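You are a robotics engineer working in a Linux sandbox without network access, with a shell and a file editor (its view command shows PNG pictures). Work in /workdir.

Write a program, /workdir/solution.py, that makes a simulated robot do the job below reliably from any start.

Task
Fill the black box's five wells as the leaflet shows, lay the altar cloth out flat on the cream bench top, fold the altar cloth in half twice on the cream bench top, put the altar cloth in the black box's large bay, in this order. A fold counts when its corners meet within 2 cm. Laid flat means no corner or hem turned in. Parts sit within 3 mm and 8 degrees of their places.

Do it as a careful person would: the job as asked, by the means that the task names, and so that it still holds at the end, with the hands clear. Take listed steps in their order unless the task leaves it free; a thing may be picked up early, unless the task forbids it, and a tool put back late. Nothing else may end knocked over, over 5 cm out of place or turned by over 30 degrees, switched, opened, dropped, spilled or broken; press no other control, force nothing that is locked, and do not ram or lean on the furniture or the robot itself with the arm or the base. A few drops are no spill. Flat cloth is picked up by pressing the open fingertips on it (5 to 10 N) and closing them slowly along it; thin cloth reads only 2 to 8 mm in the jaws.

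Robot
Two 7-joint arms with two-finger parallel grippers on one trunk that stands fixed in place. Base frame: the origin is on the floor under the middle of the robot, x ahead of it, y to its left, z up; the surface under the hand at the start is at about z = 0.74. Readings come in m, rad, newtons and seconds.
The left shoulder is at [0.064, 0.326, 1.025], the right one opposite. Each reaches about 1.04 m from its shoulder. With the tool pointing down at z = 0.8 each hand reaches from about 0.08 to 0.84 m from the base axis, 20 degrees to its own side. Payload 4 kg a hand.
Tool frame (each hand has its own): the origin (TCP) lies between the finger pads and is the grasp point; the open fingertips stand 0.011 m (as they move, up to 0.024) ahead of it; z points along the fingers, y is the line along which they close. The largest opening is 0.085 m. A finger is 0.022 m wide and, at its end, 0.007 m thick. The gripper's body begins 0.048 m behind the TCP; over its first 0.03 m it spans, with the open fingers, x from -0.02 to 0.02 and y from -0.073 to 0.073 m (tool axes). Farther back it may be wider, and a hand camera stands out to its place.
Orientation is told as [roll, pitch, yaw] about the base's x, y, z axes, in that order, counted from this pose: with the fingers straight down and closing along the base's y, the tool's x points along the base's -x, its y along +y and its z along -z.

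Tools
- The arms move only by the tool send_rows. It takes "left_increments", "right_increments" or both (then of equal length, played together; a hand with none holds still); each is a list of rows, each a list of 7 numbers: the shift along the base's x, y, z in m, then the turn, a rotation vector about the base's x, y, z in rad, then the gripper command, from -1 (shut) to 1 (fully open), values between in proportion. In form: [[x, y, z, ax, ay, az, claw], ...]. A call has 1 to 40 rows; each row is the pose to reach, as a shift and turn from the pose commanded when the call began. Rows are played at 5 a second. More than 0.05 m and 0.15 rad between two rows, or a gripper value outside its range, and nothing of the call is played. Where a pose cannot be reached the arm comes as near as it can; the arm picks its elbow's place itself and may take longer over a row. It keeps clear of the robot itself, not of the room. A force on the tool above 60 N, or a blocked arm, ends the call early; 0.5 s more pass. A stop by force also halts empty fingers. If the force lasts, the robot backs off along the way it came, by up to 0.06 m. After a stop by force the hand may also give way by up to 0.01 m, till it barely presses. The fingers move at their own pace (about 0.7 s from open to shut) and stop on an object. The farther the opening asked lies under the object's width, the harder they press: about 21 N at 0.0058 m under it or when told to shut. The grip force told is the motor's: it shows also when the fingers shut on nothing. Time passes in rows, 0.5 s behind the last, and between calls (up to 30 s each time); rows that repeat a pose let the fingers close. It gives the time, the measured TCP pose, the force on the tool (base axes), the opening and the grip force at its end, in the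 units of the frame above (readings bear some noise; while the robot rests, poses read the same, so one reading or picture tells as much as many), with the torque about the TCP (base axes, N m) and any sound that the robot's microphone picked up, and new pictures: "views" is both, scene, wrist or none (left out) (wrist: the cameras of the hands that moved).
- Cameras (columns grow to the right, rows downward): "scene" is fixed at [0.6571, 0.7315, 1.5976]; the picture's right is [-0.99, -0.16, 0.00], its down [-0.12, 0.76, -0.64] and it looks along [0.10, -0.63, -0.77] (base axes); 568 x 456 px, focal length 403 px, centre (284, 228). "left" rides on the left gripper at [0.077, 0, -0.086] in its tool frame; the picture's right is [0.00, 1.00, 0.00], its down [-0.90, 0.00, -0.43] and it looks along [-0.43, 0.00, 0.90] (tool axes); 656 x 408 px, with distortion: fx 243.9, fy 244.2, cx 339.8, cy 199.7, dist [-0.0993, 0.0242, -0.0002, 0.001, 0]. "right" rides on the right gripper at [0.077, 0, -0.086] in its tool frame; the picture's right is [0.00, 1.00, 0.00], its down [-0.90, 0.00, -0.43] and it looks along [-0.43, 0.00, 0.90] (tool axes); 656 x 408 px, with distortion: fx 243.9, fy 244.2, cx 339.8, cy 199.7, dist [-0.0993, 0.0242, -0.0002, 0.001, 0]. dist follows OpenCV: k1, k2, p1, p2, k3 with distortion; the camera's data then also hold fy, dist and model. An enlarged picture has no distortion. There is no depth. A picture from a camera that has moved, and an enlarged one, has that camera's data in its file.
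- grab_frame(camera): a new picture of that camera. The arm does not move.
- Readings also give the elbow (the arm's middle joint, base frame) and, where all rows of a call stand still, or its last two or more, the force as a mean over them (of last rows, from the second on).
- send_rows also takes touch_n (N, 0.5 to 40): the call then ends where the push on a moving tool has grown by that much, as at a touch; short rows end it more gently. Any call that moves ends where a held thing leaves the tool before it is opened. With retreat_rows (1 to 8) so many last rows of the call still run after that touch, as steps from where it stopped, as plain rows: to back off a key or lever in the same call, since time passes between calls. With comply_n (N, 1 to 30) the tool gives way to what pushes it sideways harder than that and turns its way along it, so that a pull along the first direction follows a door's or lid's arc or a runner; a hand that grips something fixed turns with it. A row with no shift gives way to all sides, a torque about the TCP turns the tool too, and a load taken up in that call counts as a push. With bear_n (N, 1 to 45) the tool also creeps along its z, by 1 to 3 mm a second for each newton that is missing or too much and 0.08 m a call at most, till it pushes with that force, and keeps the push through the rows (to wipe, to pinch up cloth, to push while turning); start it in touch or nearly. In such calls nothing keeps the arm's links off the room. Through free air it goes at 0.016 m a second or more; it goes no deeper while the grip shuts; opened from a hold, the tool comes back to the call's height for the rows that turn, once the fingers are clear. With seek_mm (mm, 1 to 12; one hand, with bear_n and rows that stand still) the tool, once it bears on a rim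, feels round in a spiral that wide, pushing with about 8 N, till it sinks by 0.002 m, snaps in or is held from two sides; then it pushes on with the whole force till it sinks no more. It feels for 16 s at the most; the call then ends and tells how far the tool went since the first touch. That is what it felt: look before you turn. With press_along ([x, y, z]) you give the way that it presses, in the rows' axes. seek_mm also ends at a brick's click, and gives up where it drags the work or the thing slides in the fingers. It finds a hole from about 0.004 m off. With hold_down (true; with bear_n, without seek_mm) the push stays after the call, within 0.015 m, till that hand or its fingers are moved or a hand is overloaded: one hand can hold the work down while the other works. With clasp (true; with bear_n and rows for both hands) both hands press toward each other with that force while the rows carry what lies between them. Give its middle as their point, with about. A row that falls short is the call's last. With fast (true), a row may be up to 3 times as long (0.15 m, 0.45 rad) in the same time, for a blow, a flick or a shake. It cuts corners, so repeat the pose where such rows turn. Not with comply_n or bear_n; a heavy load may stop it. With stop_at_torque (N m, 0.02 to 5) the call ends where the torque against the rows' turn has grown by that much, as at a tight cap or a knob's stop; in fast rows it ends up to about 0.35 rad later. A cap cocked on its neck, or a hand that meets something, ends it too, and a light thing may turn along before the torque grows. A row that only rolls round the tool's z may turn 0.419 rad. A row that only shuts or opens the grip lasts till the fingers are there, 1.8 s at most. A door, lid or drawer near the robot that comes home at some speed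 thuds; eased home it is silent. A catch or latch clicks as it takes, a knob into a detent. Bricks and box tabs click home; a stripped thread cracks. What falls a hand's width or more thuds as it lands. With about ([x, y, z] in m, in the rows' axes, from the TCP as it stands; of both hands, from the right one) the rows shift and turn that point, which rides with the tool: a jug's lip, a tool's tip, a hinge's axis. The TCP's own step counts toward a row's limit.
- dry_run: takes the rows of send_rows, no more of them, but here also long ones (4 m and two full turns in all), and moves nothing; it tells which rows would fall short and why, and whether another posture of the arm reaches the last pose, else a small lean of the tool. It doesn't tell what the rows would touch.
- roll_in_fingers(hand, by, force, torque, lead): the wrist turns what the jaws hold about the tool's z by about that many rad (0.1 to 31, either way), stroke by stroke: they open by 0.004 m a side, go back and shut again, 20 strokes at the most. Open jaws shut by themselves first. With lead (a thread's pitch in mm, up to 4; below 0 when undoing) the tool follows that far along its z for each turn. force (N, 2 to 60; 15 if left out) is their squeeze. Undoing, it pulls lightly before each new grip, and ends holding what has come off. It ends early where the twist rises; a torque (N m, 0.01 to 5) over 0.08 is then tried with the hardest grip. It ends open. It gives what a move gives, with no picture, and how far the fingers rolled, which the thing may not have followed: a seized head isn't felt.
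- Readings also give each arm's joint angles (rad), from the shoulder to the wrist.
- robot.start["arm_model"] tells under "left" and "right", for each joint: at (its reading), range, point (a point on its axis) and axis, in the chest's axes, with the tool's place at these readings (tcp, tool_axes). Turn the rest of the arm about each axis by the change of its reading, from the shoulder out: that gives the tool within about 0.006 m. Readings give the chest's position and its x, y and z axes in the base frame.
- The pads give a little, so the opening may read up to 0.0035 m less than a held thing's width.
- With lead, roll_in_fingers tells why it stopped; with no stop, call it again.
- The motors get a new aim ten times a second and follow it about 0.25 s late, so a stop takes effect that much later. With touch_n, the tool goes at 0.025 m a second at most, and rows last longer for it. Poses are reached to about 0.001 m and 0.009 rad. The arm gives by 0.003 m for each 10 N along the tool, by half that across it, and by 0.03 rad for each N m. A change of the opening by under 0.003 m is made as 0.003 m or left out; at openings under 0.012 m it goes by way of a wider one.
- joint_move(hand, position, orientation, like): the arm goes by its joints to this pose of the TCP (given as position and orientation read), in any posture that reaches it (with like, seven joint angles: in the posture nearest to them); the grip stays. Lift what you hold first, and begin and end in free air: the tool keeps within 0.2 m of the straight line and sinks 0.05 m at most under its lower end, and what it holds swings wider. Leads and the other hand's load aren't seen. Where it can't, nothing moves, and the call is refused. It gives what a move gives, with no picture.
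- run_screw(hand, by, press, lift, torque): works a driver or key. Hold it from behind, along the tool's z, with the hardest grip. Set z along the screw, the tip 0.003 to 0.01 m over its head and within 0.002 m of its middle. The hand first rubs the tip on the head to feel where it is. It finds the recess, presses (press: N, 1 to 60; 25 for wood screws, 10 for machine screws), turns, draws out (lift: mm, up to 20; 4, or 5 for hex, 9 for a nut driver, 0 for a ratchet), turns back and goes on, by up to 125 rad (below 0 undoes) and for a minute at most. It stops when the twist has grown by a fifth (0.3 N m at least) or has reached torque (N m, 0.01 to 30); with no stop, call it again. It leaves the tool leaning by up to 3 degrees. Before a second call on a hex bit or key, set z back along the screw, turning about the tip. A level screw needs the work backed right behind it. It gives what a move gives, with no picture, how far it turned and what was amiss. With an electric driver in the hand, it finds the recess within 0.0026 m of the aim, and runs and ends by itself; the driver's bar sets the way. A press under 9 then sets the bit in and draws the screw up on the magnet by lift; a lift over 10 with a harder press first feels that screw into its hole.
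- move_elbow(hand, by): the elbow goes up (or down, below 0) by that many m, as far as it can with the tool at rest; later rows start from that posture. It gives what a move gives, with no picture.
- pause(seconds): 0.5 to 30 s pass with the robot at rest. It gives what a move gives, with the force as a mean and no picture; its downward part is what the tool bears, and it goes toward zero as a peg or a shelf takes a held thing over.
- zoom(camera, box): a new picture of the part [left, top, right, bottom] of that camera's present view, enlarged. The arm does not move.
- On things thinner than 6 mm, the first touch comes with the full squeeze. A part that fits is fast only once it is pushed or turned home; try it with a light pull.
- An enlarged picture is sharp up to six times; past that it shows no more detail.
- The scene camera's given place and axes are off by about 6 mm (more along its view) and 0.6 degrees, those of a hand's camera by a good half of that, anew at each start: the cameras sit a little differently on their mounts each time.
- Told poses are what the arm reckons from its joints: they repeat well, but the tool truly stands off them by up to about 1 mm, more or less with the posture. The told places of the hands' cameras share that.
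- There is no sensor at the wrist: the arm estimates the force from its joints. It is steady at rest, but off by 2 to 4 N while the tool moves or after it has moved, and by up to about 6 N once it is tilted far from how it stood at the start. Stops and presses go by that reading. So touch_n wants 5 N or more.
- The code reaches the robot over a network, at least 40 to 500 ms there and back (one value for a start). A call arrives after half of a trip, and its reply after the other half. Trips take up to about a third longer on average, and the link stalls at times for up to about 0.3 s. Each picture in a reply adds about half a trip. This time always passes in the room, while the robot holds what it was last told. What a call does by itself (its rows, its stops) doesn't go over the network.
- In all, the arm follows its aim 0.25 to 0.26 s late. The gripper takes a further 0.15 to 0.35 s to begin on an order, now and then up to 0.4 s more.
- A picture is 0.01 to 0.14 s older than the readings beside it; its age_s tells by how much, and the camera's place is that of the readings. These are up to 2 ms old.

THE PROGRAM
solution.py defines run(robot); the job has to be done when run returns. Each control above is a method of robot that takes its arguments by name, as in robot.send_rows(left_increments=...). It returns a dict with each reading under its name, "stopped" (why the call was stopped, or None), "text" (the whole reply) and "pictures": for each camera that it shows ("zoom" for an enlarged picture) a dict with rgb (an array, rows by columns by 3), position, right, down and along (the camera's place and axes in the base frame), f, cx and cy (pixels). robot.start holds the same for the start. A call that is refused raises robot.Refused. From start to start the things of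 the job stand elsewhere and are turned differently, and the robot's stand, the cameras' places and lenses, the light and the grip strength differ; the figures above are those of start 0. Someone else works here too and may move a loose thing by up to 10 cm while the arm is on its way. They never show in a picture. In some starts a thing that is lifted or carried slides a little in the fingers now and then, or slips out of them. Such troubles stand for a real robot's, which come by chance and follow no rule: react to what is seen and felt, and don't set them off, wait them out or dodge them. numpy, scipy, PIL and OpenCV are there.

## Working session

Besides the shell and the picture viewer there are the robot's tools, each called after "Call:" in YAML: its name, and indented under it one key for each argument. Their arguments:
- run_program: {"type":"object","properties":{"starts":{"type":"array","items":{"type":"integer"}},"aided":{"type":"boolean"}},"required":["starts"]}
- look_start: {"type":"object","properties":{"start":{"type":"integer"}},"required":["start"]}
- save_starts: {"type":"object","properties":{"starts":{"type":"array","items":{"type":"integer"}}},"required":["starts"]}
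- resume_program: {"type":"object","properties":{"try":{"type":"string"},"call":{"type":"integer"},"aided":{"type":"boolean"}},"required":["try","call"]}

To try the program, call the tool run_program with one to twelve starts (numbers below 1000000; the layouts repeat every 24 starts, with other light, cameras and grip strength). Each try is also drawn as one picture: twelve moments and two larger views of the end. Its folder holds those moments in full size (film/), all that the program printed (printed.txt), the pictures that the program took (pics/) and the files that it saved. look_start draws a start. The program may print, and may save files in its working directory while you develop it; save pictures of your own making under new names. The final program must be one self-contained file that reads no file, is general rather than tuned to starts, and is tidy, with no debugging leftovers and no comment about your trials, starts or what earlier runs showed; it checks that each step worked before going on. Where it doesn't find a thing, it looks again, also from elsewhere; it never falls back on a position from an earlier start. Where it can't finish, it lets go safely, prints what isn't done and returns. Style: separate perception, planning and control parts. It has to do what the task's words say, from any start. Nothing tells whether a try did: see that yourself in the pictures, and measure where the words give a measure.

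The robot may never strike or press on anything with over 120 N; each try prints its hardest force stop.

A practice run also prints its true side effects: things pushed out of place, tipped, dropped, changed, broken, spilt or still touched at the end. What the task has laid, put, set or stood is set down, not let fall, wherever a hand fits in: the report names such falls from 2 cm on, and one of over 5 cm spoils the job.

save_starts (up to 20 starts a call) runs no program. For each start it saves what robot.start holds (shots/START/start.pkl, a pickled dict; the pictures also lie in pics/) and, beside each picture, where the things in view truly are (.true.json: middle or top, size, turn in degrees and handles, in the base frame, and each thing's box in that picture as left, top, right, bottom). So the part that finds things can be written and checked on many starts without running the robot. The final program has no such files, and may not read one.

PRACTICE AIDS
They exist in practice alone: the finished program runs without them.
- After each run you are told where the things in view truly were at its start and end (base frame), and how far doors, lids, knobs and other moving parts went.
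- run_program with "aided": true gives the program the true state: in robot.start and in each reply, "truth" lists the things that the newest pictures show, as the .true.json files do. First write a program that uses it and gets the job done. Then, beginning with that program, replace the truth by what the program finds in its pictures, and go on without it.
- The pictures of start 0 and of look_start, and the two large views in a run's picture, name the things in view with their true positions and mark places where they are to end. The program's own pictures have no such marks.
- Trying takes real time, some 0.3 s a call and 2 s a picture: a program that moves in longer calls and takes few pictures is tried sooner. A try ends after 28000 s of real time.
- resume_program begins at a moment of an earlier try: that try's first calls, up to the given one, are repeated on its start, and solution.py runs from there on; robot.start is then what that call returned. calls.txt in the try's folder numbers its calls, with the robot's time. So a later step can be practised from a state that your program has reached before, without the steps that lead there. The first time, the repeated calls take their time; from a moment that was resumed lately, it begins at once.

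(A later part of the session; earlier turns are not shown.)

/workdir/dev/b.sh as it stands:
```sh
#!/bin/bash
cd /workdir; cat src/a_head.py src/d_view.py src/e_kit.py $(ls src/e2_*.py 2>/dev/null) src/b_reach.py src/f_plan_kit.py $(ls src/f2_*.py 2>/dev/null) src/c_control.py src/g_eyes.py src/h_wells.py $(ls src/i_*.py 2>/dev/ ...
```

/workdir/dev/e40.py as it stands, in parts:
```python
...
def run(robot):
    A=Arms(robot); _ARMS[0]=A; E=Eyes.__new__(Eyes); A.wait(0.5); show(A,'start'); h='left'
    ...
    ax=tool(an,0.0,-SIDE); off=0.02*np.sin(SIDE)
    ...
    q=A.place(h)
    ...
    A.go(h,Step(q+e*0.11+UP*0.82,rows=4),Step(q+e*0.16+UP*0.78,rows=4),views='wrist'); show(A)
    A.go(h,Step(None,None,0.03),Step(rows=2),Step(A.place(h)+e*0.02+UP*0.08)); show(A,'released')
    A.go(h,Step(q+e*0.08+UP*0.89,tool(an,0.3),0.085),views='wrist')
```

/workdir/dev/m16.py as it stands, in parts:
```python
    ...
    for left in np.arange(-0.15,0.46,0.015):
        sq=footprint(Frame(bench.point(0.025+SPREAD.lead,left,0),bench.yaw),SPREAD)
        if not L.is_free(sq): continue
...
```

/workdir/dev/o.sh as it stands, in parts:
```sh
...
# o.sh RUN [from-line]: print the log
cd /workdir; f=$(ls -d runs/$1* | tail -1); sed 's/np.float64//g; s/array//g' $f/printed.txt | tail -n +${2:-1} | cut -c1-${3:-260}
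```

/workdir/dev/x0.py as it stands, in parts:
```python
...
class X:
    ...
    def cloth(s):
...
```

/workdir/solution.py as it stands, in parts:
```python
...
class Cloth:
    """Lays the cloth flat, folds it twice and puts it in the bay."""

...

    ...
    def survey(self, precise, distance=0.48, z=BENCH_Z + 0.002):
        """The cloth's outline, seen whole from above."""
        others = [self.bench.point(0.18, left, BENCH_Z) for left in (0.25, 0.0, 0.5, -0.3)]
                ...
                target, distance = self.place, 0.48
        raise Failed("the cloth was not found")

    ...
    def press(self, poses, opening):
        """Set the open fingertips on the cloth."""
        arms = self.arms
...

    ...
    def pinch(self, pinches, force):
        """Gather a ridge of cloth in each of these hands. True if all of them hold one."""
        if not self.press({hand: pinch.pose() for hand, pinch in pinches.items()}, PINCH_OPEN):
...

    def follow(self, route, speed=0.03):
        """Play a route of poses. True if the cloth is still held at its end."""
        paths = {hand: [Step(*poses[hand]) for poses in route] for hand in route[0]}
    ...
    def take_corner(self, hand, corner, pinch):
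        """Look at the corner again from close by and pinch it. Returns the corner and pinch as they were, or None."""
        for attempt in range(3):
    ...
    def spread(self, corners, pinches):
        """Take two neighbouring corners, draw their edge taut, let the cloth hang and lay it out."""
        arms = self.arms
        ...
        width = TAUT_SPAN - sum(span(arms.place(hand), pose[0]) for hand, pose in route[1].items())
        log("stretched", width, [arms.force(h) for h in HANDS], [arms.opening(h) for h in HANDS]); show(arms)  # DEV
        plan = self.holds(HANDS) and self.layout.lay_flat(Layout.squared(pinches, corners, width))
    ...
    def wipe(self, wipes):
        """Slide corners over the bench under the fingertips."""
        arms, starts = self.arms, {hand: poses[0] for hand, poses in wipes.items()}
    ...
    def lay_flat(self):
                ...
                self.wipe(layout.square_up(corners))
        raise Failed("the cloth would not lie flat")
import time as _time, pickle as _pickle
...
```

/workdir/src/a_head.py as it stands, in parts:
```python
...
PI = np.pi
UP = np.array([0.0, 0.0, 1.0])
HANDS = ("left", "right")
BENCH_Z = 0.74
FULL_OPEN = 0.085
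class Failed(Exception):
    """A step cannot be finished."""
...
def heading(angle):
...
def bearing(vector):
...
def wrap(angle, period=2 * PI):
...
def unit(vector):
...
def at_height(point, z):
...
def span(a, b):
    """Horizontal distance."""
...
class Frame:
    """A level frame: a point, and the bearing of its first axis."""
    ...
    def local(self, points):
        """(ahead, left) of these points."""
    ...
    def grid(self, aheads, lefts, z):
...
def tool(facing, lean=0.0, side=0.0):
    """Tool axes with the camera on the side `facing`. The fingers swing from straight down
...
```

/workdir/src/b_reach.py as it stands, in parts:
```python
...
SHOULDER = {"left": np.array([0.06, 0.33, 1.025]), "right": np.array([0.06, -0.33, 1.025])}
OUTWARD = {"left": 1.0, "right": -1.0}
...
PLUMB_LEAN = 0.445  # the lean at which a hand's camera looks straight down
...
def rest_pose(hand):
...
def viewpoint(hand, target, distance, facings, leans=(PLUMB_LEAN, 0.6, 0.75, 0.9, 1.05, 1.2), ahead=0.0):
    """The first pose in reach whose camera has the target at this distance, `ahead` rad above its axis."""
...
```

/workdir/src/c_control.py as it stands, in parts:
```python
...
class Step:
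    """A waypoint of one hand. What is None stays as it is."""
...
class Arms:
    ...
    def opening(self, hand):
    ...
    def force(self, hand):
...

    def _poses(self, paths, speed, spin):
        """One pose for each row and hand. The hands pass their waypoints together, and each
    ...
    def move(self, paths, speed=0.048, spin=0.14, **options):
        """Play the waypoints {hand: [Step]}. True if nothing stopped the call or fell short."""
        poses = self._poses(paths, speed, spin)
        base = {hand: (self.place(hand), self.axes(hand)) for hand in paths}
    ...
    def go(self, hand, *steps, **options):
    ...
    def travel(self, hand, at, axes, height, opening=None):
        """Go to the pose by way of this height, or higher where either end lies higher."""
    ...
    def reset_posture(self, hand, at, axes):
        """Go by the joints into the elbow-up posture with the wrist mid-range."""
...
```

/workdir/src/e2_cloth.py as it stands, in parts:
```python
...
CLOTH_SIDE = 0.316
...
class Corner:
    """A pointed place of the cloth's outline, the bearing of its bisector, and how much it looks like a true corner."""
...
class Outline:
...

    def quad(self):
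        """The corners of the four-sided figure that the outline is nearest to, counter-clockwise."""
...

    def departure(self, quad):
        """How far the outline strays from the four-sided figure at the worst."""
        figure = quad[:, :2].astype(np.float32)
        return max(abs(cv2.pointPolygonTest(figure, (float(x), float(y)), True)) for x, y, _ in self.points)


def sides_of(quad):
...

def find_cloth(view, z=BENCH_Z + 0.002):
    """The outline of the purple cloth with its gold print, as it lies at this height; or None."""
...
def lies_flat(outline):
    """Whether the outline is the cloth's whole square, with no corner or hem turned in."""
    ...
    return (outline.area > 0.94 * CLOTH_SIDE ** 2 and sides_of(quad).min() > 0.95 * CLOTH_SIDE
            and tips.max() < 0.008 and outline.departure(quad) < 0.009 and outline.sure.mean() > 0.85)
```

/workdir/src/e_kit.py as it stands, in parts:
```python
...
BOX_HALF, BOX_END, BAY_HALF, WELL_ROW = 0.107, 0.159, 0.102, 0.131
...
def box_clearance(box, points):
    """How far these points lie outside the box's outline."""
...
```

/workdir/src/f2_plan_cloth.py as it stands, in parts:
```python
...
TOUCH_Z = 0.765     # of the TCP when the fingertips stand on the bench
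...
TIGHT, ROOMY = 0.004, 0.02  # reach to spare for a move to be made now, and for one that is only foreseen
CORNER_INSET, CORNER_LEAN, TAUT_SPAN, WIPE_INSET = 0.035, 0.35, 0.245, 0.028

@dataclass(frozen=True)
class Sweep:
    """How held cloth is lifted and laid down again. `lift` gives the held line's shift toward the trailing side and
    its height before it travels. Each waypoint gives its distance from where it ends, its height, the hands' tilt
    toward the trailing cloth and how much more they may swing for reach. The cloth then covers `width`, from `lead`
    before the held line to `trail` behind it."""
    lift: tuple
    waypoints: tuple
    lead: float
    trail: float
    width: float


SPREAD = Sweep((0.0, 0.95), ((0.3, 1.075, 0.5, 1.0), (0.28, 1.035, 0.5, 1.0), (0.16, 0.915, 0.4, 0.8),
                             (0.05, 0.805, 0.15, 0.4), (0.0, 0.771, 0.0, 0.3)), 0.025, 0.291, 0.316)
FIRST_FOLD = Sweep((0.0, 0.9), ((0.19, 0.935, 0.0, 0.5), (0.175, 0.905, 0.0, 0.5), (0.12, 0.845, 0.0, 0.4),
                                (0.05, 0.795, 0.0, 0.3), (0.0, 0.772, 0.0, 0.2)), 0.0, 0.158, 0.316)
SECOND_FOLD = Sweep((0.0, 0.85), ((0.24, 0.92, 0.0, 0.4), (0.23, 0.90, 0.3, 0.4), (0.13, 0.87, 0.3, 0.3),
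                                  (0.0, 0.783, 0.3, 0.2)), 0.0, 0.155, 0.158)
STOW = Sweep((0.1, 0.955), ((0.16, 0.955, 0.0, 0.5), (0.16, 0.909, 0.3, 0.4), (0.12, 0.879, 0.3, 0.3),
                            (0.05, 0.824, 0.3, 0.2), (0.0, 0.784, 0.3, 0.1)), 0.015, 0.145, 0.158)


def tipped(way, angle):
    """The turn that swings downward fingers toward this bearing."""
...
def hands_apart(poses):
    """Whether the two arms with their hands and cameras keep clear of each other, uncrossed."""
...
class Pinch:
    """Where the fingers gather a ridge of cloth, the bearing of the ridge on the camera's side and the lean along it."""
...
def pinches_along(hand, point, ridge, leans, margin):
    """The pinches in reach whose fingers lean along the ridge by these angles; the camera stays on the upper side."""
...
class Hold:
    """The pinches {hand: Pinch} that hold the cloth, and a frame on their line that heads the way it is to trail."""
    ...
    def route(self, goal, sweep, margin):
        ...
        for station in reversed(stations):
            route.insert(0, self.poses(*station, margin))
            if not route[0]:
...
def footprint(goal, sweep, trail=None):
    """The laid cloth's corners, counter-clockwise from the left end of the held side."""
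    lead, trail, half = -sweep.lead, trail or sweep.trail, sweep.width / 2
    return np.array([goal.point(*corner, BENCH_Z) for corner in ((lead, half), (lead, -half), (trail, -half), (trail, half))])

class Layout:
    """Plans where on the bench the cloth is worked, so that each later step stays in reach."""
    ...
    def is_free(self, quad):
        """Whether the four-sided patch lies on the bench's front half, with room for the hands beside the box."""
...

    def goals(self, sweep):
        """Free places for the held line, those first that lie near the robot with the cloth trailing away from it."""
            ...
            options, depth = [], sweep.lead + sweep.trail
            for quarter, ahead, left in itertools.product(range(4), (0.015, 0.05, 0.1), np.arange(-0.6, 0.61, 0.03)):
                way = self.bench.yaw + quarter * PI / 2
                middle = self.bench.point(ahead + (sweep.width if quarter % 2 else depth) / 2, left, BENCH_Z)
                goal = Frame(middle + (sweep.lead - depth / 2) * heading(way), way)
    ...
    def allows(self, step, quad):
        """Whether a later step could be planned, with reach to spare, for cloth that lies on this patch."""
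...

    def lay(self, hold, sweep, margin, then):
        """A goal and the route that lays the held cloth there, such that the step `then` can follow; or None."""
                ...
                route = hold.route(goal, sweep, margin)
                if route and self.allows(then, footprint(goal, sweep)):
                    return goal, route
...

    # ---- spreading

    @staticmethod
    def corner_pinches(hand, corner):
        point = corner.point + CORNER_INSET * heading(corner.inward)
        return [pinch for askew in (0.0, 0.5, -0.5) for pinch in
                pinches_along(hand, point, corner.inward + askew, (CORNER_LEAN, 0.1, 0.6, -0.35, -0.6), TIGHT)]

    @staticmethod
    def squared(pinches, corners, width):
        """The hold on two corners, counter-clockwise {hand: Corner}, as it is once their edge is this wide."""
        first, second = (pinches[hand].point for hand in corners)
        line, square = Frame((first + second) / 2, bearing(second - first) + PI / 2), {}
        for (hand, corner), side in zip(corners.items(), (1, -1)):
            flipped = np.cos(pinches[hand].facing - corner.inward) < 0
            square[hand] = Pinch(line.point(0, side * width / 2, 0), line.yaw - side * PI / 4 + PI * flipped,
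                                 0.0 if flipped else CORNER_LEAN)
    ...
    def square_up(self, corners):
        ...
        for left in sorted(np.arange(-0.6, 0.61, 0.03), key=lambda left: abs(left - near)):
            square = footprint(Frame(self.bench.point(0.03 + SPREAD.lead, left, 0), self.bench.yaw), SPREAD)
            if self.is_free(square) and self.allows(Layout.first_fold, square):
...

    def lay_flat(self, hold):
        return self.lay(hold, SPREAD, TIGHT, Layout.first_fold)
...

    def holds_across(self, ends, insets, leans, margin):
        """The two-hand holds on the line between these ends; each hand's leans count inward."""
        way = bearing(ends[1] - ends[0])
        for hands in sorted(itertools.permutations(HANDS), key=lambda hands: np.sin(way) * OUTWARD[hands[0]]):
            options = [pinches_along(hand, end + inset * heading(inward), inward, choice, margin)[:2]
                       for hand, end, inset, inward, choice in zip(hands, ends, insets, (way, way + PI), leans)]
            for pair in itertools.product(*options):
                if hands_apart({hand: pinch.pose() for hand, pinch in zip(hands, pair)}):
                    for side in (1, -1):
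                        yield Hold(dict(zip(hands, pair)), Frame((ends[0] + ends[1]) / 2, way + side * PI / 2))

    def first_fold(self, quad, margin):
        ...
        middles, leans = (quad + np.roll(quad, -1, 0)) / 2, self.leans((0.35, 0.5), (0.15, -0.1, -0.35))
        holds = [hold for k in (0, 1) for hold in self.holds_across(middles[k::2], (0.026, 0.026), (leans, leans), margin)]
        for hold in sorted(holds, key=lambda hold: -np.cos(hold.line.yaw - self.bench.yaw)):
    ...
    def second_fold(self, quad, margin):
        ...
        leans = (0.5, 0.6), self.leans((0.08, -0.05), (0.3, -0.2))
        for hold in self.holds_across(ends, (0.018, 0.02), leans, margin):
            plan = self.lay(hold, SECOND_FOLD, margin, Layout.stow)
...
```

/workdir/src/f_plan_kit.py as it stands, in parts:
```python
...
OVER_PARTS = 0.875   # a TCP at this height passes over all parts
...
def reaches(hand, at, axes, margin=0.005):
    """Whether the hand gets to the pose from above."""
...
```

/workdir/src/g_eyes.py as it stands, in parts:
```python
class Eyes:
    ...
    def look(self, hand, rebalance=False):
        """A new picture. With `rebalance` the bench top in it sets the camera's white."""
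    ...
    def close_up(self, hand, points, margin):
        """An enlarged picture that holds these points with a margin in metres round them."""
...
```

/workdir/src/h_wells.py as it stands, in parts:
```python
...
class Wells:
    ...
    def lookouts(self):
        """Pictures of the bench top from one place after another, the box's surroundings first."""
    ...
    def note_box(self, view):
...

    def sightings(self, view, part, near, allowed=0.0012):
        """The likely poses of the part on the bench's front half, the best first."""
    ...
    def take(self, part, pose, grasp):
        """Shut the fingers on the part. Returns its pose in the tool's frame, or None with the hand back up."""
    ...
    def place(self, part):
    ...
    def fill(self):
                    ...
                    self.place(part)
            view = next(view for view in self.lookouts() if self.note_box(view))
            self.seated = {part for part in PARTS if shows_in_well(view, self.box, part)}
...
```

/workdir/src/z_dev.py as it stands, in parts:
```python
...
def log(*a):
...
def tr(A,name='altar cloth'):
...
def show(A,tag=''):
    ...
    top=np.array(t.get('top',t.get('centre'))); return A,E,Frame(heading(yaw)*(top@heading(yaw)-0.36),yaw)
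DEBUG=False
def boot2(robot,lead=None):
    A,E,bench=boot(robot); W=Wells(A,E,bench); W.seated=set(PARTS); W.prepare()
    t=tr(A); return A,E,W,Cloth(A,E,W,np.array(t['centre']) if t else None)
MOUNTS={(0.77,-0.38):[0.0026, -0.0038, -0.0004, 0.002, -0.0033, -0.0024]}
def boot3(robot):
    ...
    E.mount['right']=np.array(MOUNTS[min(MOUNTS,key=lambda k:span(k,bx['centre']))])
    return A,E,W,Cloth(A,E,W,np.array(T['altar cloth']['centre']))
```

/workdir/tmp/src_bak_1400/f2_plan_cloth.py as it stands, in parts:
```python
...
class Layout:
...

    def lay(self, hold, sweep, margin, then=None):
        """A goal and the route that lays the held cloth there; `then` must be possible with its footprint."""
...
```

```bash
cd /workdir; python3 - <<'E'
p='src/f2_plan_cloth.py'; s=open(p).read()
a=s.index('@dataclass(frozen=True)\nclass Sweep'); b=s.index('def tipped')
s=s[:a]+'''@dataclass(frozen=True)
class Sweep:
    """How held cloth is lifted and laid down again."""
    lift: tuple       # the held line's shift toward the trailing side, and its height, before it travels
    waypoints: tuple  # its distance from where it ends, its height, the hands' tilt, and their further swing for reach
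    lead: float       # the laid cloth reaches from this far before the held line
    trail: float      # to this far behind it
    width: float
    border: float     # bench left free before it


HANG = Sweep((0.0, 1.0), ((0.4, 1.2, 0.3, 1.1), (0.36, 1.12, 0.3, 1.0), (0.2, 0.95, 0.3, 0.8), (0.05, 0.81, 0.15, 0.5),
                          (0.0, 0.773, 0.0, 0.5)), 0.03, 0.39, 0.22, 0.05)
SPREAD = Sweep((0.0, 0.95), ((0.3, 1.075, 0.5, 1.0), (0.28, 1.035, 0.5, 1.0), (0.16, 0.915, 0.4, 0.8),
                             (0.05, 0.805, 0.15, 0.4), (0.0, 0.771, 0.0, 0.3)), 0.025, 0.291, 0.316, 0.025)
FIRST_FOLD = Sweep((0.0, 0.9), ((0.19, 0.935, 0.0, 0.5), (0.175, 0.905, 0.0, 0.5), (0.12, 0.845, 0.0, 0.4),
                                (0.05, 0.795, 0.0, 0.3), (0.0, 0.772, 0.0, 0.2)), 0.0, 0.158, 0.316, 0.015)
SECOND_FOLD = Sweep((0.0, 0.85), ((0.22, 0.92, 0.0, 0.5), (0.21, 0.90, 0.3, 0.4), (0.12, 0.865, 0.3, 0.3),
                                  (0.0, 0.783, 0.3, 0.2)), 0.0, 0.155, 0.158, 0.04)
STOW = Sweep((0.1, 0.955), ((0.16, 0.955, 0.0, 0.5), (0.16, 0.909, 0.3, 0.4), (0.12, 0.879, 0.3, 0.3),
                            (0.05, 0.824, 0.3, 0.2), (0.0, 0.784, 0.3, 0.1)), 0.015, 0.145, 0.158, 0.0)


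'''+s[b:]
s=s.replace('''itertools.product(range(4), (0.015, 0.05, 0.1), np.arange(-0.6, 0.61, 0.03)):''','''itertools.product(range(4), (0.0, 0.035, 0.08), np.arange(-0.6, 0.61, 0.03)):''')
s=s.replace('''self.bench.point(ahead + (sweep.width''','''self.bench.point(sweep.border + ahead + (sweep.width''')
s=s.replace('''    def lay(self, hold, sweep, margin, then):''','''    def lay(self, hold, sweep, margin, then=None):''')
s=s.replace('''if route and self.allows(then, footprint(goal, sweep)):''','''if route and (not then or self.allows(then, footprint(goal, sweep))):''')
s=s.replace('''    def goals(self, sweep):''','''    def is_clear(self, point):
        """Whether fingertips can press here: on the bench beside the box, or well inside its bay."""
        return (0.012 < self.bench.local(point)[0] < 0.38 and box_clearance(self.box, point) > 0.05
                or np.abs(self.box.local(point)).max() < BAY_HALF - 0.055)

    def goals(self, sweep):''')
a=s.index('    @staticmethod\n    def corner_pinches'); b=s.index('    @staticmethod\n    def squared')
s=s[:a]+'''    def corner_pinches(self, hand, corner):
        point = corner.point + CORNER_INSET * heading(corner.inward)
        return [pinch for askew in (0.0, 0.5, -0.5) if self.is_clear(point) for pinch in
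                pinches_along(hand, point, corner.inward + askew, (CORNER_LEAN, 0.1, 0.6, -0.35, -0.6), TIGHT)]

'''+s[b:]
a=s.index('    @staticmethod\n    def wipe('); b=s.index('    def lay_flat(self, hold)')
s=s[:a]+'''    def choose_one(self, outline, attempt):
        """The hold on a corner, or failing that on any clear place, with the goal and route that lay the cloth out."""
        lots = np.random.default_rng(attempt)
        corners = sorted(outline.corners(), key=lambda corner: -corner.merit - 0.1 * attempt * lots.random())
        inside = [Corner(outline.middle + share * (point - outline.middle), bearing(outline.middle - point), 0.0)
                  for share in (0.3, 0.7) for point in outline.points[::30]]
        for corner in corners + inside:
            for hand in sorted(HANDS, key=lambda hand: span(corner.point, SHOULDER[hand])):
                for pinch in self.corner_pinches(hand, corner)[:1]:
                    hold = Hold({hand: pinch}, Frame(pinch.point, corner.inward))
                    plan = self.lay(hold, HANG, TIGHT)
                    if plan:
                        return hold, *plan
        return None

    def wipe(self, hand, corner, goal):
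        """The poses that slide the corner under the fingertips until it lies like the goal, or None."""
        ends = [end.point + WIPE_INSET * heading(end.inward) for end in (corner, goal)]
        swing, poses = np.clip(wrap(goal.inward - corner.inward), -1.2, 1.2), []
        for share in np.linspace(0, 1, 4):
            at = at_height((1 - share) * ends[0] + share * ends[1], TOUCH_Z)
            away, facing = bearing(at - SHOULDER[hand]), bearing(ends[0] - SHOULDER[hand]) + (share - 0.5) * swing
            leaning = (tipped(away, lean) @ tool(facing) for lean in (0.25, 0.38, 0.5, 0.65, 0.8) if self.is_clear(at))
            poses.append(next(((at, axes) for axes in leaning if reaches(hand, at, axes, TIGHT)), None))
        return poses if all(poses) else None

    def wipes(self, moves):
        """Hands for the first of these moves (corner, goal) that one can make, and for a second along with it."""
        options = [(hand, self.wipe(hand, *move), move[0]) for move in moves
                   for hand in sorted(HANDS, key=lambda hand: -OUTWARD[hand] * (move[1].point - moves[0][1].point)[1]
                                      + 0.01 * span(move[1].point, SHOULDER[hand]))]
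        options = [option for option in options if option[1]]
        for first, second in itertools.combinations(options, 2):
            if first[2] is options[0][2] and first[2] is not second[2] and first[0] != second[0] and all(
                    hands_apart({first[0]: one, second[0]: other}) for one, other in zip(first[1], second[1])):
                return {first[0]: first[1], second[0]: second[1]}
        return {options[0][0]: options[0][1]} if options else None

    def draw_out(self, outline):
        """The wipe that draws the plainest corner out of the heap, along the bench and clear of its edge."""
        for corner in sorted(outline.corners(), key=lambda corner: -corner.merit)[:3]:
            left = self.bench.local(outline.middle)[1]
            side = np.sign(self.bench.local(corner.point)[1] - left)
            for length in (0.3, 0.25, 0.2):
                goal = self.bench.point(0.16, left + side * length, BENCH_Z)
                wipes = self.wipes([(corner, Corner(goal, bearing(outline.middle - goal), 1.0))])
                if wipes:
                    return wipes
        return None

    def square_up(self, outline):
        """The wipes that bring the outline's four corners toward a square that can be folded."""
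        corners = outline.four_corners()
        if not corners:
            return None
        points = np.array([corner.point for corner in corners])
        near = self.bench.local(points.mean(0))[1]
        for left in sorted(np.arange(-0.6, 0.61, 0.015), key=lambda left: abs(left - near)):
            square = footprint(Frame(self.bench.point(SPREAD.border + SPREAD.lead, left, 0), self.bench.yaw), SPREAD)
            if self.is_free(square) and self.allows(Layout.first_fold, square):
                square = in_order_of(points, square)
                outward = (square - square.mean(0)) / span(square[0], square.mean(0))
                gains = ((square - points) * outward).sum(1) + 0.3 * np.linalg.norm(square - points, axis=1)
                return self.wipes([(corners[k], Corner(square[k] + 0.006 * outward[k], bearing(-outward[k]), 1.0))
                                   for k in np.argsort(-gains) if gains[k] > -0.01 or gains[k] == gains.max()])
        return None

'''+s[b:]
# offsets of the pinch line
s=s.replace('''    def holds_across(self, ends, insets, leans, margin):
        """The two-hand holds on the line between these ends; each hand's leans count inward."""
        way = bearing(ends[1] - ends[0])
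        for hands in sorted(itertools.permutations(HANDS), key=lambda hands: np.sin(way) * OUTWARD[hands[0]]):
            options = [pinches_along(hand, end + inset * heading(inward), inward, choice, margin)[:2]
                       for hand, end, inset, inward, choice in zip(hands, ends, insets, (way, way + PI), leans)]
            for pair in itertools.product(*options):
                if hands_apart({hand: pinch.pose() for hand, pinch in zip(hands, pair)}):
                    for side in (1, -1):
                        yield Hold(dict(zip(hands, pair)), Frame((ends[0] + ends[1]) / 2, way + side * PI / 2))
''','''    @staticmethod
    def holds_across(ends, insets, leans, shift, margin):
        """The two-hand holds on the line between these ends; each hand's leans count inward. The half that comes
        to lie on top takes the shorter way round the crease, so the line is shifted toward it."""
        way = bearing(ends[1] - ends[0])
        orders = sorted(itertools.permutations(HANDS), key=lambda hands: np.sin(way) * OUTWARD[hands[0]])
        for hands, trailing in itertools.product(orders, (way + PI / 2, way - PI / 2)):
            line = np.array(ends) + shift * heading(trailing)
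            options = [pinches_along(hand, end + inset * heading(inward), inward, choice, margin)[:2]
                       for hand, end, inset, inward, choice in zip(hands, line, insets, (way, way + PI), leans)]
            for pair in itertools.product(*options):
                if hands_apart({hand: pinch.pose() for hand, pinch in zip(hands, pair)}):
                    yield Hold(dict(zip(hands, pair)), Frame(line.mean(0), trailing))
''')
s=s.replace("self.holds_across(middles[k::2], (0.026, 0.026), (leans, leans), margin)","self.holds_across(middles[k::2], (0.026, 0.026), (leans, leans), 0.003, margin)")
s=s.replace("self.holds_across(ends, (0.018, 0.02), leans, margin)","self.holds_across(ends, (0.018, 0.02), leans, 0.003, margin)")
open(p,'w').write(s)

p='src/e2_cloth.py'; s=open(p).read()
s=s.replace('''    def quad(self):''','''    def four_corners(self):
        """The four pointed places that are likeliest to be the corners of a mostly open cloth, or None."""
        def merit(corners):
            points = np.array([corner.point for corner in corners])
            area = cv2.contourArea(points[:, :2].astype(np.float32)) / self.area
            return sum(corner.merit for corner in corners) + 3 * area if sides_of(points).max() < CLOTH_SIDE + 0.02 else 0

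        best = max(itertools.combinations(self.corners(), 4), key=merit, default=None)
        return best if best and merit(best) > 3.8 else None

    def quad(self):''')
s=s.replace('''def find_cloth(''','''def in_order_of(model, quad):
    """The same corners, beginning with the one that answers to the model's first."""
    return max((np.roll(quad, k, 0) for k in range(4)), key=lambda rolled: (rolled * (model - model.mean(0))).sum())


def find_cloth(''')
s=s.replace('''    def departure(self, quad):
        """How far the outline strays from the four-sided figure at the worst."""
        figure = quad[:, :2].astype(np.float32)
        return max(abs(cv2.pointPolygonTest(figure, (float(x), float(y)), True)) for x, y, _ in self.points)
''','''    def departures(self, quad):
        """How far each point strays from the four-sided figure."""
        figure = quad[:, :2].astype(np.float32)
        return np.abs([cv2.pointPolygonTest(figure, (float(x), float(y)), True) for x, y, _ in self.points])
''')
s=s.replace('outline.departure(quad) < 0.009','outline.departures(quad).max() < 0.009')
s+='''

def neat_quad(outline, model):
    """The outline's corners in the model's order if no layer stands out from a patch of the model's size, or None."""
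    quad = in_order_of(model, outline.quad())
    excess = sides_of(quad) - sides_of(model)
    log("neat?", sides_of(quad), outline.departures(quad).max(), quad[:, :2])  # DEV
    return quad if -0.02 < excess.min() and excess.max() < 0.016 and outline.departures(quad).max() < 0.016 else None
'''
open(p,'w').write(s)

p='src/c_control.py'; s=open(p).read()
s=s.replace('def _poses(self, paths, speed, spin):','def poses(self, paths, speed=0.048, spin=0.14):').replace('self._poses(','self.poses(')
open(p,'w').write(s)
E
cat > src/i_cloth.py <<'E'


# ======================================================================================
# Control: the cloth
# ======================================================================================

PINCH_OPEN, WIPE_OPEN, HELD_OPENING = 0.042, 0.013, 0.0008
OVER_CLOTH = 0.85
DOWNWARD = [0, 0, -1]


class Cloth:
    """Lays the cloth flat, folds it twice and puts it in the bay."""

    def __init__(self, arms, eyes, wells):
        self.arms, self.eyes, self.wells = arms, eyes, wells
        self.bench, self.place = wells.bench, None

    def plan(self, step, *args):
        """What a planning step of Layout gives with the usual leans, or else with any."""
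        plans = (step(Layout(self.bench, self.wells.box, self.wells.hand, usual), *args) for usual in (True, False))
        return next(filter(None, plans), None)

    # ---- looking

    def bring(self, poses, height, opening=FULL_OPEN):
        """Bring these open hands to their poses by way of this height, and any other hand out of their way."""
        arms = self.arms

        def paths(goals):
            return {hand: [Step(at_height(arms.place(hand), max(arms.place(hand)[2], height))),
                           Step(*goals.get(hand, rest_pose(hand)), opening)] for hand in HANDS}

        rows = arms.poses(paths(poses))
        if all(hands_apart({"left": left[:2], "right": right[:2]}) for left, right in zip(*rows.values())):
            if arms.move(paths(poses)):
                return True
        if not arms.move(paths({})):
            for hand in HANDS:
                arms.reset_posture(hand, *rest_pose(hand))
        return arms.move(paths(poses))

    def look_down(self, target, distance, z):
        """The outline as a hand sees it from above, if possible the hand whose camera is calibrated."""
        hands = sorted(HANDS, key=lambda hand: hand != self.wells.hand)
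        for leans, hand in itertools.product(((PLUMB_LEAN, 0.6), (0.75, 0.9, 1.05)), hands):
            pose = viewpoint(hand, target, distance, (self.bench.yaw, bearing(target - SHOULDER[hand])), leans, 0.25)
            if pose:
                self.bring({hand: pose}, OVER_PARTS)
                outline = find_cloth(self.eyes.look(hand, rebalance=True), z)
                if outline and self.bench.local(outline.middle)[0] < 0.38:
                    return find_cloth(self.eyes.close_up(hand, outline.points, 0.025), z)
                break
        return None

    def survey(self, distance=0.48, z=BENCH_Z + 0.002):
        """The cloth's outline, seen whole from above."""
        others = [self.bench.point(0.18, left, BENCH_Z) for left in (0.32, 0.0, 0.55, -0.3)]
        for target in others if self.place is None else [self.place, *others]:
            for _ in range(3):
                outline = self.look_down(at_height(target, BENCH_Z), distance, z)
                if not outline:
                    break
                self.place = outline.middle
                log("survey", self.place, "area", outline.area / CLOTH_SIDE ** 2, "sure", outline.sure.mean()); show(self.arms)  # DEV
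                if span(target, self.place) < (0.1 if outline.sure.mean() > 0.93 else 0.03):
                    return outline
                target = self.place
        raise Failed("the cloth was not found")

    def measure(self, model):
        """The corners of the cloth if it lies neatly on a patch like the model, or None."""
        size = sides_of(model).mean()
        layers = (CLOTH_SIDE / size) ** 2
        return neat_quad(self.survey(0.14 + size, model[0, 2] + 0.002 * layers), model)

    def lies_on(self, quad):
        """Whether the edges that the calibrated camera sees just now are still those of this patch."""
        outline = find_cloth(self.eyes.look(self.wells.hand), quad[0, 2])
        outline and log("lies on", outline.sure.sum(), np.percentile(outline.departures(quad)[outline.sure], [50, 75, 90]) if outline.sure.any() else None)  # DEV
        return bool(outline) and outline.sure.sum() > 25 and np.percentile(outline.departures(quad)[outline.sure], 75) < 0.008

    # ---- handling

    def hover(self, pinches):
        return self.bring({hand: pinch.pose(OVER_CLOTH) for hand, pinch in pinches.items()}, OVER_CLOTH)

    def holds(self, hands):
        return all(self.arms.asked[hand] < 0.01 and HELD_OPENING < self.arms.opening(hand) < 0.02 for hand in hands)

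    def press(self, poses, opening):
        """Set the open fingertips on the cloth."""
        arms = self.arms
        if not arms.move({hand: [Step(at_height(at, 0.812), axes, opening), Step(at_height(at, 0.776))]
                          for hand, (at, axes) in poses.items()}):
            return False
        arms.move({hand: [Step(at_height(at, 0.755))] for hand, (at, _) in poses.items()}, touch_n=6)
        return True

    def ease(self, hands, rise):
        self.arms.move({hand: [Step(self.arms.place(hand) + rise * UP, rows=2), Step()] for hand in hands})
        log("eased", [self.arms.opening(h) for h in hands]); show(self.arms)  # DEV
        return self.holds(hands)

    def pinch(self, pinches, force=9, rise=0.01):
        """Gather a ridge of cloth in each of these hands. True if all of them hold one."""
        if not self.press({hand: pinch.pose() for hand, pinch in pinches.items()}, PINCH_OPEN):
            return False
        self.arms.move({hand: [Step(rows=4), Step(opening=0.0, rows=4), Step()] for hand in pinches},
                       bear_n=force, press_along=DOWNWARD)
        log("pinch", {h: (self.arms.place(h) - p.pose()[0]).round(4).tolist() + [self.arms.opening(h), self.arms.force(h)[2]] for h, p in pinches.items()})  # DEV
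        return self.ease(pinches, rise)

    def follow(self, route, speed=0.03):
        """Play a route of poses. True if the cloth is still held at its end."""
        paths = {hand: [Step(*poses[hand]) for poses in route] for hand in route[0]}
        return self.arms.move(paths, speed=speed) and self.holds(paths)

    def release(self, hands, opening=0.032):
        arms = self.arms
        arms.move({hand: [Step(opening=opening), Step(rows=2), Step(arms.place(hand) - 0.07 * arms.axes(hand)[:, 2])]
                   for hand in hands})
        show(arms, "released")  # DEV

    def lay(self, hold, goal, route, sweep):
        """Lift the held cloth, lay it down along the route and let go. True if it was held to the end."""
        count = len(sweep.waypoints) - 1
        if not self.follow(route[:-count], 0.04):
            return False
        show(self.arms, "hang"); DEBUG and [self.eyes.look(h) for h in route[0]]  # DEV
        if sweep is STOW and self.wells.note_box(self.eyes.look(self.wells.hand)):
            goal, route = self.plan(Layout.into_bay, hold, 0.0) or (goal, route)
        if not self.follow(route[-count - 1:]):
            return False
        show(self.arms, "laid"); DEBUG and [self.eyes.look(h) for h in route[0]]  # DEV
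        self.place = footprint(goal, sweep).mean(0)
        self.release(hold.pinches)
        return True

    def set_down(self):
        """Bring whatever the hands still hold down to the bench, and open them."""
        arms = self.arms
        holding = [hand for hand in HANDS if self.holds([hand])]
        empty = [hand for hand in HANDS if arms.asked[hand] < 0.06 and hand not in holding and arms.place(hand)[2] < 0.83]
        if empty:
            self.release(empty, PINCH_OPEN)
        if holding and min(arms.place(hand)[2] for hand in holding) > 0.8:
            for hand in set(HANDS) - set(holding):
                arms.go(hand, Step(*rest_pose(hand), FULL_OPEN))
            middle = np.mean([arms.place(hand) for hand in holding], 0)
            self.place = self.plan(Layout.landing, middle)[0]
            for z, options in ((middle[2] - 0.3 * (middle[2] - 0.8), {}), (0.8, {}), (0.775, {"touch_n": 8})):
                shift = at_height(self.place, z) - np.mean([arms.place(hand) for hand in holding], 0)
                arms.move({hand: [Step(arms.place(hand) + shift)] for hand in holding}, speed=0.03, **options)
        if holding:
            self.release(holding, PINCH_OPEN)

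    # ---- laying flat

    def take_corner(self, hand, corner, pinch):
        """Look at the corner again from close by and pinch it. Returns the corner and pinch as they were, or None."""
        for attempt in range(3):
            if attempt:
                self.arms.travel(hand, *pinch.pose(OVER_CLOTH), OVER_CLOTH, FULL_OPEN)
            outline = find_cloth(self.eyes.look(hand))
            seen = max(outline.corners() if outline else [], default=None,
                       key=lambda other: other.merit - 15 * span(other.point, corner.point))
            log("corner", hand, corner, seen)  # DEV
            if not seen or span(seen.point, corner.point) > 0.04:
                return None
            swing = np.clip(wrap(seen.inward - corner.inward), -0.4, 0.4)
            options = [Pinch(seen.point + CORNER_INSET * heading(seen.inward), pinch.facing + share * swing, pinch.lean)
                       for share in (1, 0)]
            pinch = next((option for option in options if reaches(hand, *option.pose(), 0)), None)
            if not pinch:
                return None
            if self.pinch({hand: pinch}):
                return seen, pinch
            self.release([hand], PINCH_OPEN)
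            corner = seen
        return None

    def spread(self, corners, pinches):
        """Take two neighbouring corners, draw their edge taut, let the cloth hang and lay it out."""
        arms = self.arms
        if not self.hover(pinches):
            return
        for hand in sorted(corners, key=lambda hand: corners[hand].merit):
            taken = self.take_corner(hand, corners[hand], pinches[hand])
            if not taken:
                return
            corners[hand], pinches[hand] = taken
        width = span(*(pinch.point for pinch in pinches.values()))
        slack, taut = (Layout.squared(pinches, corners, size) for size in (min(width, 0.2), TAUT_SPAN))
        route = [hold.poses(hold.line, 0.86, 0.0, 0.6, 0) for hold in (slack, taut)]
        if not (all(route) and self.follow(route[:1])):
            return
        arms.move({hand: [Step(*pose)] for hand, pose in route[1].items()}, touch_n=7)
        width = TAUT_SPAN - sum(span(arms.place(hand), pose[0]) for hand, pose in route[1].items())
        log("stretched", width, [arms.force(h) for h in HANDS], [arms.opening(h) for h in HANDS]); show(arms)  # DEV
        hold = Layout.squared(pinches, corners, width)
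        plan = self.holds(HANDS) and self.plan(Layout.lay_flat, hold)
        if plan:
            self.lay(hold, *plan, SPREAD)

    def hang_out(self, outline, attempt):
        """Let the cloth hang by two corners, or else from one hand, so that its folds fall out."""
        pair = self.plan(Layout.choose_pair, outline, attempt)
        single = not pair and self.plan(Layout.choose_one, outline, attempt)
        if pair:
            self.spread(*pair)
        elif not single:
            raise Failed("the cloth lies out of reach")
        elif self.hover(single[0].pinches) and self.pinch(single[0].pinches):
            self.lay(*single, HANG)
        self.set_down()

    def wipe(self, wipes):
        """Slide corners over the bench under the fingertips."""
        arms, starts = self.arms, {hand: poses[0] for hand, poses in wipes.items()}
        log("wipe", {h: (p[0][0][:2].round(3).tolist(), p[-1][0][:2].round(3).tolist()) for h, p in wipes.items()})  # DEV
        if (self.bring({hand: (at_height(at, OVER_CLOTH), axes) for hand, (at, axes) in starts.items()}, OVER_CLOTH, WIPE_OPEN)
                and self.press(starts, WIPE_OPEN)):
            arms.move({hand: [Step(rows=3)] + [Step(at_height(at, arms.place(hand)[2]), axes) for at, axes in poses[1:]]
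                       for hand, poses in wipes.items()}, speed=0.02, bear_n=7, press_along=DOWNWARD)
            log("wiped", {h: (arms.place(h) - p[-1][0]).round(4).tolist() + arms.force(h).tolist() for h, p in wipes.items()}); show(arms)  # DEV
            self.place = self.place + np.mean([poses[-1][0] - poses[0][0] for poses in wipes.values()], 0) / 2

    def lay_flat(self):
        """Returns the cloth's corners once it lies flat where it can be folded."""
        widest, stalls = 0.0, 0
        for attempt in range(24):
            outline = self.survey()
            log("flat?", lies_flat(outline), sides_of(outline.quad()), outline.departures(outline.quad()).max(), [(c.point[:2].round(3).tolist(), round(c.inward, 2), round(c.merit, 2)) for c in outline.corners()])  # DEV
            if lies_flat(outline) and self.plan(Layout.first_fold, outline.quad(), TIGHT):
                return outline.quad()
            share = outline.area / CLOTH_SIDE ** 2
            widest, stalls = max(widest, share), 0 if share > widest + 0.02 else stalls + 1
            wipes = stalls < (4 if share > 0.9 else 1) and self.plan(Layout.square_up if share > 0.52 else Layout.draw_out, outline)
            if wipes:
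                self.wipe(wipes)
            else:
                self.hang_out(outline, attempt)
                widest = 0.0
        raise Failed("the cloth would not lie flat")

    # ---- folding and stowing

    def take_layer(self, hold):
        return self.pinch(hold.pinches)

    def take_both_layers(self, hold):
        """The crease's hand raises a ridge in both layers, and the other hand takes that anew at the open edge."""
        arms, (_, hand) = self.arms, hold.pinches
        self.pinch(hold.pinches, 25, 0.022)
        outward = unit(hold.pinches[hand].point - hold.line.origin)
        arms.go(hand, Step(opening=PINCH_OPEN + 0.003), Step(), Step(at_height(arms.place(hand) + 0.008 * outward, 0.772), rows=3),
                Step(opening=0.0, rows=4), Step(rows=2))
        log("regrip", [arms.opening(h) for h in hold.pinches]); show(arms); DEBUG and [self.eyes.look(h) for h in HANDS]  # DEV
        return self.holds(hold.pinches)

    def take_stack(self, hold):
        """One finger pins the stack while the other slides in under its crease."""
        arms, ((hand, pinch),) = self.arms, hold.pinches.items()
        inward = heading(hold.line.yaw)
        at, axes = pinch.pose()
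        if not self.press({hand: (at - (PINCH_OPEN / 2 + 0.003) * inward, tipped(hold.line.yaw, 0.15) @ axes)}, PINCH_OPEN):
            return False
        arms.go(hand, Step(rows=4), Step(arms.place(hand) + PINCH_OPEN / 2 * inward, opening=0.0, rows=6), Step(),
                bear_n=9, press_along=DOWNWARD)
        return self.ease([hand], 0.02)

    def shift(self, quad, step, take, sweep):
        """Take the cloth that lies on this patch and lay it down as the planning step says.
        Returns its corners if it then lies neatly, or None."""
        for _ in range(3):
            plan = quad is not None and self.plan(step, quad, TIGHT)
            if not plan:
                return None
            hold, goal, route = plan
            log("plan", step.__name__, {h: (p.point[:2].round(4).tolist(), round(p.facing, 2), round(p.lean, 2)) for h, p in hold.pinches.items()}, goal)  # DEV
            if self.hover(hold.pinches) and self.lies_on(quad) and take(hold):
                if self.lay(hold, goal, route, sweep):
                    return self.measure(footprint(goal, sweep))
                self.set_down()
                return None
            self.set_down()
            quad = self.measure(quad)
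        return None

    def fold_and_stow(self):
        for _ in range(4):
            quad = self.shift(self.lay_flat(), Layout.first_fold, self.take_layer, FIRST_FOLD)
            DEBUG and STOP == 1 and 1 / 0  # DEV
            quad = self.shift(quad, Layout.second_fold, self.take_both_layers, SECOND_FOLD)
            DEBUG and STOP == 2 and 1 / 0  # DEV
            if quad is not None:
                self.wells.find_box_again()
                quad = self.shift(quad, Layout.stow, self.take_stack, STOW)
            if quad is not None and np.abs(self.wells.box.local(quad)).max() < BAY_HALF + 0.003:
                return
            DEBUG and STOP == 3 and 1 / 0  # DEV
        raise Failed("the cloth would not stay neatly folded")
E
python3 - <<'E'
p='/workdir/src/f2_plan_cloth.py'; s=open(p).read()
s=s.replace('''    # ---- spreading
''','''    def landing(self, point):
        """Places where hanging cloth can be set down, the nearest to this point first."""
        spots = self.bench.grid([0.1], np.arange(-0.5, 0.51, 0.03), BENCH_Z)[0]
        return sorted(spots, key=lambda spot: span(spot, point) + (box_clearance(self.box, spot) < 0.18))

    # ---- spreading
''')
s=s.replace('''    return np.array([goal.point(*corner, BENCH_Z) for corner in''','''    return np.array([goal.point(*corner, goal.origin[2]) for corner in''')
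s=s.replace("SPREAD.lead, left, 0), self.bench.yaw)","SPREAD.lead, left, BENCH_Z), self.bench.yaw)")
open(p,'w').write(s)
p='/workdir/src/h_wells.py'; s=open(p).read()
s=s.replace('''    def sightings(self''','''    def find_box_again(self):
        """A new picture that shows the box."""
        for view in self.lookouts():
            if self.note_box(view):
                return view
        raise Failed("the box was not found")

    def sightings(self''')
s=s.replace("view = next(view for view in self.lookouts() if self.note_box(view))","view = self.find_box_again()")
open(p,'w').write(s)
p='/workdir/src/z_dev.py'; s=open(p).read()
s=s.replace("t=tr(A); return A,E,W,Cloth(A,E,W,np.array(t['centre']) if t else None)","return A,E,W,Cloth(A,E,W)")
s=s.replace("return A,E,W,Cloth(A,E,W,np.array(T['altar cloth']['centre']))","C=Cloth(A,E,W); C.place=np.array(T['altar cloth']['centre']); return A,E,W,C")
s=s.replace("DEBUG=False","DEBUG=False; STOP=0")
open(p,'w').write(s)
E
cat > dev/e45.py <<'E'
DEBUG=True; STOP=3
def run(robot):
    A,E,W,C=boot3(robot)
    try: C.fold_and_stow(); log('DONE')
    except (ZeroDivisionError,Failed) as e: log('stop',e)
    show(A,'end'); log('cpu',_time.process_time(),'real',_time.time()-_T0)
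E
dev/b.sh e45; sed -i 's/0.025+SPREAD.lead,left,0)/0.025+SPREAD.lead,left,0.74)/' dev/m16.py; timeout 500 python3 dev/m16.py 1 3 14 9 2>&1 | sed 's/np.float64//g'; tail -5 runs/046_start3/calls.txt | cut -c1-200; grep -n "def find_box" -A42 src/e_kit.py
```

```text
== start 3 front 0.54 box [ 0.23 -0.35]
  ok [(-0.03)] [(0.15)] 1.7 s
     fold1 {'r': ([0.19, 0.02], 90, (0.5)), 'l': ([0.19, 0.28], -90, (0.35))} turn 0 goal [0.02, -0.03] way 0
     fold2 {'l': ([0.03, -0.03], 0, (0.5)), 'r': ([0.15, -0.03], 0, (0.05))} turn -90 goal [0.04, 0.0] way 0
     stow {'r': ([0.07, 0.0], 90, (0.0))} turn -3 goal [0.17, -0.35] way -3
== start 14 front 0.54 box [ 0.23 -0.2 ]
  ok [] [] 10.3 s
== start 9 front 0.49 box [ 0.21 -0.34]
  ok [(-0.03)] [(0.27)] 1.0 s
     fold1 {'r': ([0.19, 0.14], 90, (0.5)), 'l': ([0.19, 0.4], -90, (0.35))} turn 0 goal [0.02, 0.0] way 0
     fold2 {'l': ([0.03, 0.0], 0, (0.5)), 'r': ([0.15, 0.0], 0, (-0.08))} turn -90 goal [0.04, 0.0] way 0
     stow {'r': ([0.07, 0.0], 90, (0.0))} turn 1 goal [0.15, -0.34] way 1
110 190.1 s send_rows
111 192.1 s send_rows
112 195.3 s send_rows
113 195.5 s grab_frame
114 195.8 s zoom
93:def find_box(view):
94-    """The box's frame and the pixels of the stars that gave it, by number; or None."""
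95-    pixels = star_pixels(view)
96-    if len(pixels) < 5:
97-        return None
98-    seen = view.on_level(pixels, EMBLEM_Z)
99-
100-    def gaps(frame):
101-        return np.linalg.norm(stars_of(frame)[:, None] - seen, axis=-1)
102-
103-    rings = []
104-    for one, other in itertools.permutations(seen, 2):
105-        for angle in np.array([1, 2, 3]) * PI / 7:
106-            if abs(span(one, other) / (2 * STAR_RING * np.sin(angle)) - 1) < 0.06:
107-                centre = (one + other) / 2 + STAR_RING * np.cos(angle) * np.cross(UP, unit(other - one))
108-                rings.append(Frame(centre, bearing(one - centre) - STAR_PHASE))
109-    rings.sort(key=lambda frame: np.minimum(gaps(frame).min(1), 0.005).sum())
110-    for ring in rings[:1]:
111-        box = max((Frame(ring.origin, wrap(ring.yaw + k * 2 * PI / 7)) for k in range(7)),
112-                  key=lambda frame: outline_fit(view, frame))
113-        numbers = np.flatnonzero(gaps(box).min(1) < 0.004)
114-        if len(numbers) >= 5 and outline_fit(view, box) > 0.2:
115-            matches = gaps(box).argmin(1)[numbers]
116-            fit = least_squares(
117-                lambda x: (stars_of(Frame(at_height(x, EMBLEM_Z), x[2]))[numbers] - seen[matches]).ravel(),
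118-                [*box.origin[:2], box.yaw], loss="soft_l1", f_scale=0.0005)
119-            return Frame(at_height(fit.x, EMBLEM_Z), fit.x[2]), dict(zip(numbers, pixels[matches]))
120-    return None
121-
122-
123-def fit_mount(sightings, box):
124-    """The camera's true seat on the hand, from sightings (picture, stars) of the box at rest.
125-    Returns it with the misfit in metres."""
126-    def misfits(x):
127-        stars, parts = stars_of(Frame(at_height(x[6:], EMBLEM_Z), x[8])), []
128-        for picture, seen in sightings:
129-            view = View(picture, x[:6])
130-            parts.append((view.project(stars[list(seen)]) - list(seen.values())).ravel() * view.pixel_size(stars[0]))
131-        return np.r_[np.concatenate(parts), 0.0005 * x[:3] / 0.004, 0.0005 * x[3:6] / 0.006]
132-
133-    fit = least_squares(misfits, np.r_[np.zeros(6), box.origin[:2], box.yaw], x_scale=0.001)
134-    return fit.x[:6], float(np.sqrt(np.mean(fit.fun[:-6] ** 2)))
135-
```

Call:
resume_program:
  try: "046_start3"
  call: 114
  aided: true

```text
start 3: the program ran to its end; ended at 276 s after 41 calls; force stops 0; side effects: none; picture: runs/048_start3/film.png
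truly, at the start (base frame, m): altar kit box middle [0.769, -0.378, 0.757], turned -93.0 degrees; votive candle middle [0.592, -0.322, 0.769], turned -90.0 degrees; moon oil bottle middle [0.654, -0.118, 0.779], turned -130.0 degrees; rose salt jar middle [0.582, -0.438, 0.771], turned -107.0 degrees; jade point middle [0.616, -0.261, 0.776], turned -88.0 degrees; incense tube middle [0.617, -0.381, 0.772], turned -115.0 degrees; altar cloth middle [0.727, 0.349, 0.761], its own corners [[0.628, 0.423, 0.742], [0.646, 0.276, 0.741], [0.698, 0.228, 0.741], [0.849, 0.38, 0.741]], 33% lying open; cream bench top top [0.9, 0.05, 0.74], turned -180.0 degrees; black box's large bay top [0.77, -0.352, 0.744], turned 177.0 degrees
truly, at the end (base frame, m): altar kit box middle [0.769, -0.377, 0.757], turned -93.0 degrees; votive candle middle [0.844, -0.486, 0.781], turned -90.0 degrees; moon oil bottle middle [0.802, -0.483, 0.791], turned -128.0 degrees; rose salt jar middle [0.761, -0.481, 0.783], turned -107.0 degrees; jade point middle [0.721, -0.479, 0.788], turned -63.0 degrees; incense tube middle [0.681, -0.477, 0.784], turned -115.0 degrees; altar cloth middle [0.664, 0.039, 0.754], its own corners [[0.785, 0.098, 0.742], [0.659, 0.012, 0.746], [0.717, -0.067, 0.741], [0.719, -0.066, 0.742]], 33% lying open; cream bench top top [0.9, 0.05, 0.74], turned -180.0 degrees; black box's large bay top [0.771, -0.351, 0.744], turned 177.0 degrees
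 (0.749 0.124 0.769) 01:313 02:316 03:23 12:14 13:308 23:310
[227.7] laid open 0.49 top 0.765 (0.684 0.134 0.743) (0.692 -0.183 0.745) (0.692 -0.187 0.748) (0.695 0.127 0.743) 01:317 02:321 03:13 12:5 13:310 23:314
[230.7] released open 0.53 top 0.759 (0.684 0.134 0.743) (0.692 -0.182 0.745) (0.692 -0.187 0.748) (0.695 0.127 0.743) 01:316 02:321 03:13 12:6 13:309 23:314
[234.6] survey [0.6183, -0.0285, 0.7436] area 0.4878 sure 0.6625
[234.6]  open 0.53 top 0.759 (0.684 0.134 0.743) (0.692 -0.182 0.745) (0.692 -0.187 0.748) (0.695 0.127 0.743) 01:316 02:321 03:13 12:6 13:309 23:314
[234.6] neat? [0.3154, 0.1566, 0.3225, 0.1565] 0.0053 [[0.5382, 0.1317], [0.5403, -0.1837], [0.6967, -0.1889], [0.6947, 0.1336]]
[234.6] plan second_fold {'left': ([0.5573, -0.0232], -0.01, np.float64(0.5)), 'right': ([0.6757, -0.0244], -0.01, np.float64(0.05))} Frame(origin=array([5.80000000e-01, 5.55111512e-16, 7.40000000e-01]), yaw=np.float64(0.0))
[239.5] lies on 315 [0.001, 0.002, 0.0035]
[252.3] pinch {'left': [0.0059, -0.0065, 0.0023, 0.0031, np.float64(24.8)], 'right': [0.0041, 0.0015, 0.0023, 0.0023, np.float64(25.4)]}
[253.6] eased [0.002, 0.0023]
[253.6]  open 0.43 top 0.763 (0.686 0.116 0.742) (0.703 -0.159 0.747) (0.702 -0.155 0.747) (0.699 0.081 0.742) 01:276 02:272 03:37 12:4 13:240 23:236
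[259.0] regrip [0.002, 0.002]
[259.0]  open 0.45 top 0.763 (0.673 0.133 0.743) (0.702 -0.160 0.746) (0.701 -0.155 0.746) (0.690 0.102 0.741) 01:294 02:289 03:35 12:5 13:262 23:257
[264.6] hang open 0.16 top 0.911 (0.807 0.055 0.742) (0.702 0.001 0.745) (0.807 -0.067 0.755) (0.824 -0.068 0.763) 01:118 02:123 03:126 12:125 13:141 23:19
[268.3] laid open 0.31 top 0.785 (0.783 0.098 0.741) (0.659 0.012 0.745) (0.716 -0.067 0.741) (0.718 -0.066 0.742) 01:151 02:178 03:176 12:97 13:98 23:2
[271.9] released open 0.33 top 0.785 (0.785 0.098 0.742) (0.659 0.012 0.746) (0.717 -0.067 0.741) (0.719 -0.066 0.742) 01:153 02:178 03:177 12:98 13:98 23:2
[275.6] survey [0.6602, 0.0332, 0.7482] area 0.3099 sure 1.0
[275.6]  open 0.33 top 0.785 (0.785 0.098 0.742) (0.659 0.012 0.746) (0.717 -0.067 0.741) (0.719 -0.066 0.742) 01:153 02:178 03:177 12:98 13:98 23:2
[275.6] neat? [0.2599, 0.1596, 0.1808, 0.0872] 0.0615 [[0.7083, 0.1498], [0.5537, -0.059], [0.7131, -0.0668], [0.7806, 0.1009]]
[275.6] stop division by zero
[275.6] end open 0.33 top 0.785 (0.785 0.098 0.742) (0.659 0.012 0.746) (0.717 -0.067 0.741) (0.719 -0.066 0.742) 01:153 02:178 03:177 12:98 13:98 23:2
[275.6] cpu 2.993 real 498.4751
```

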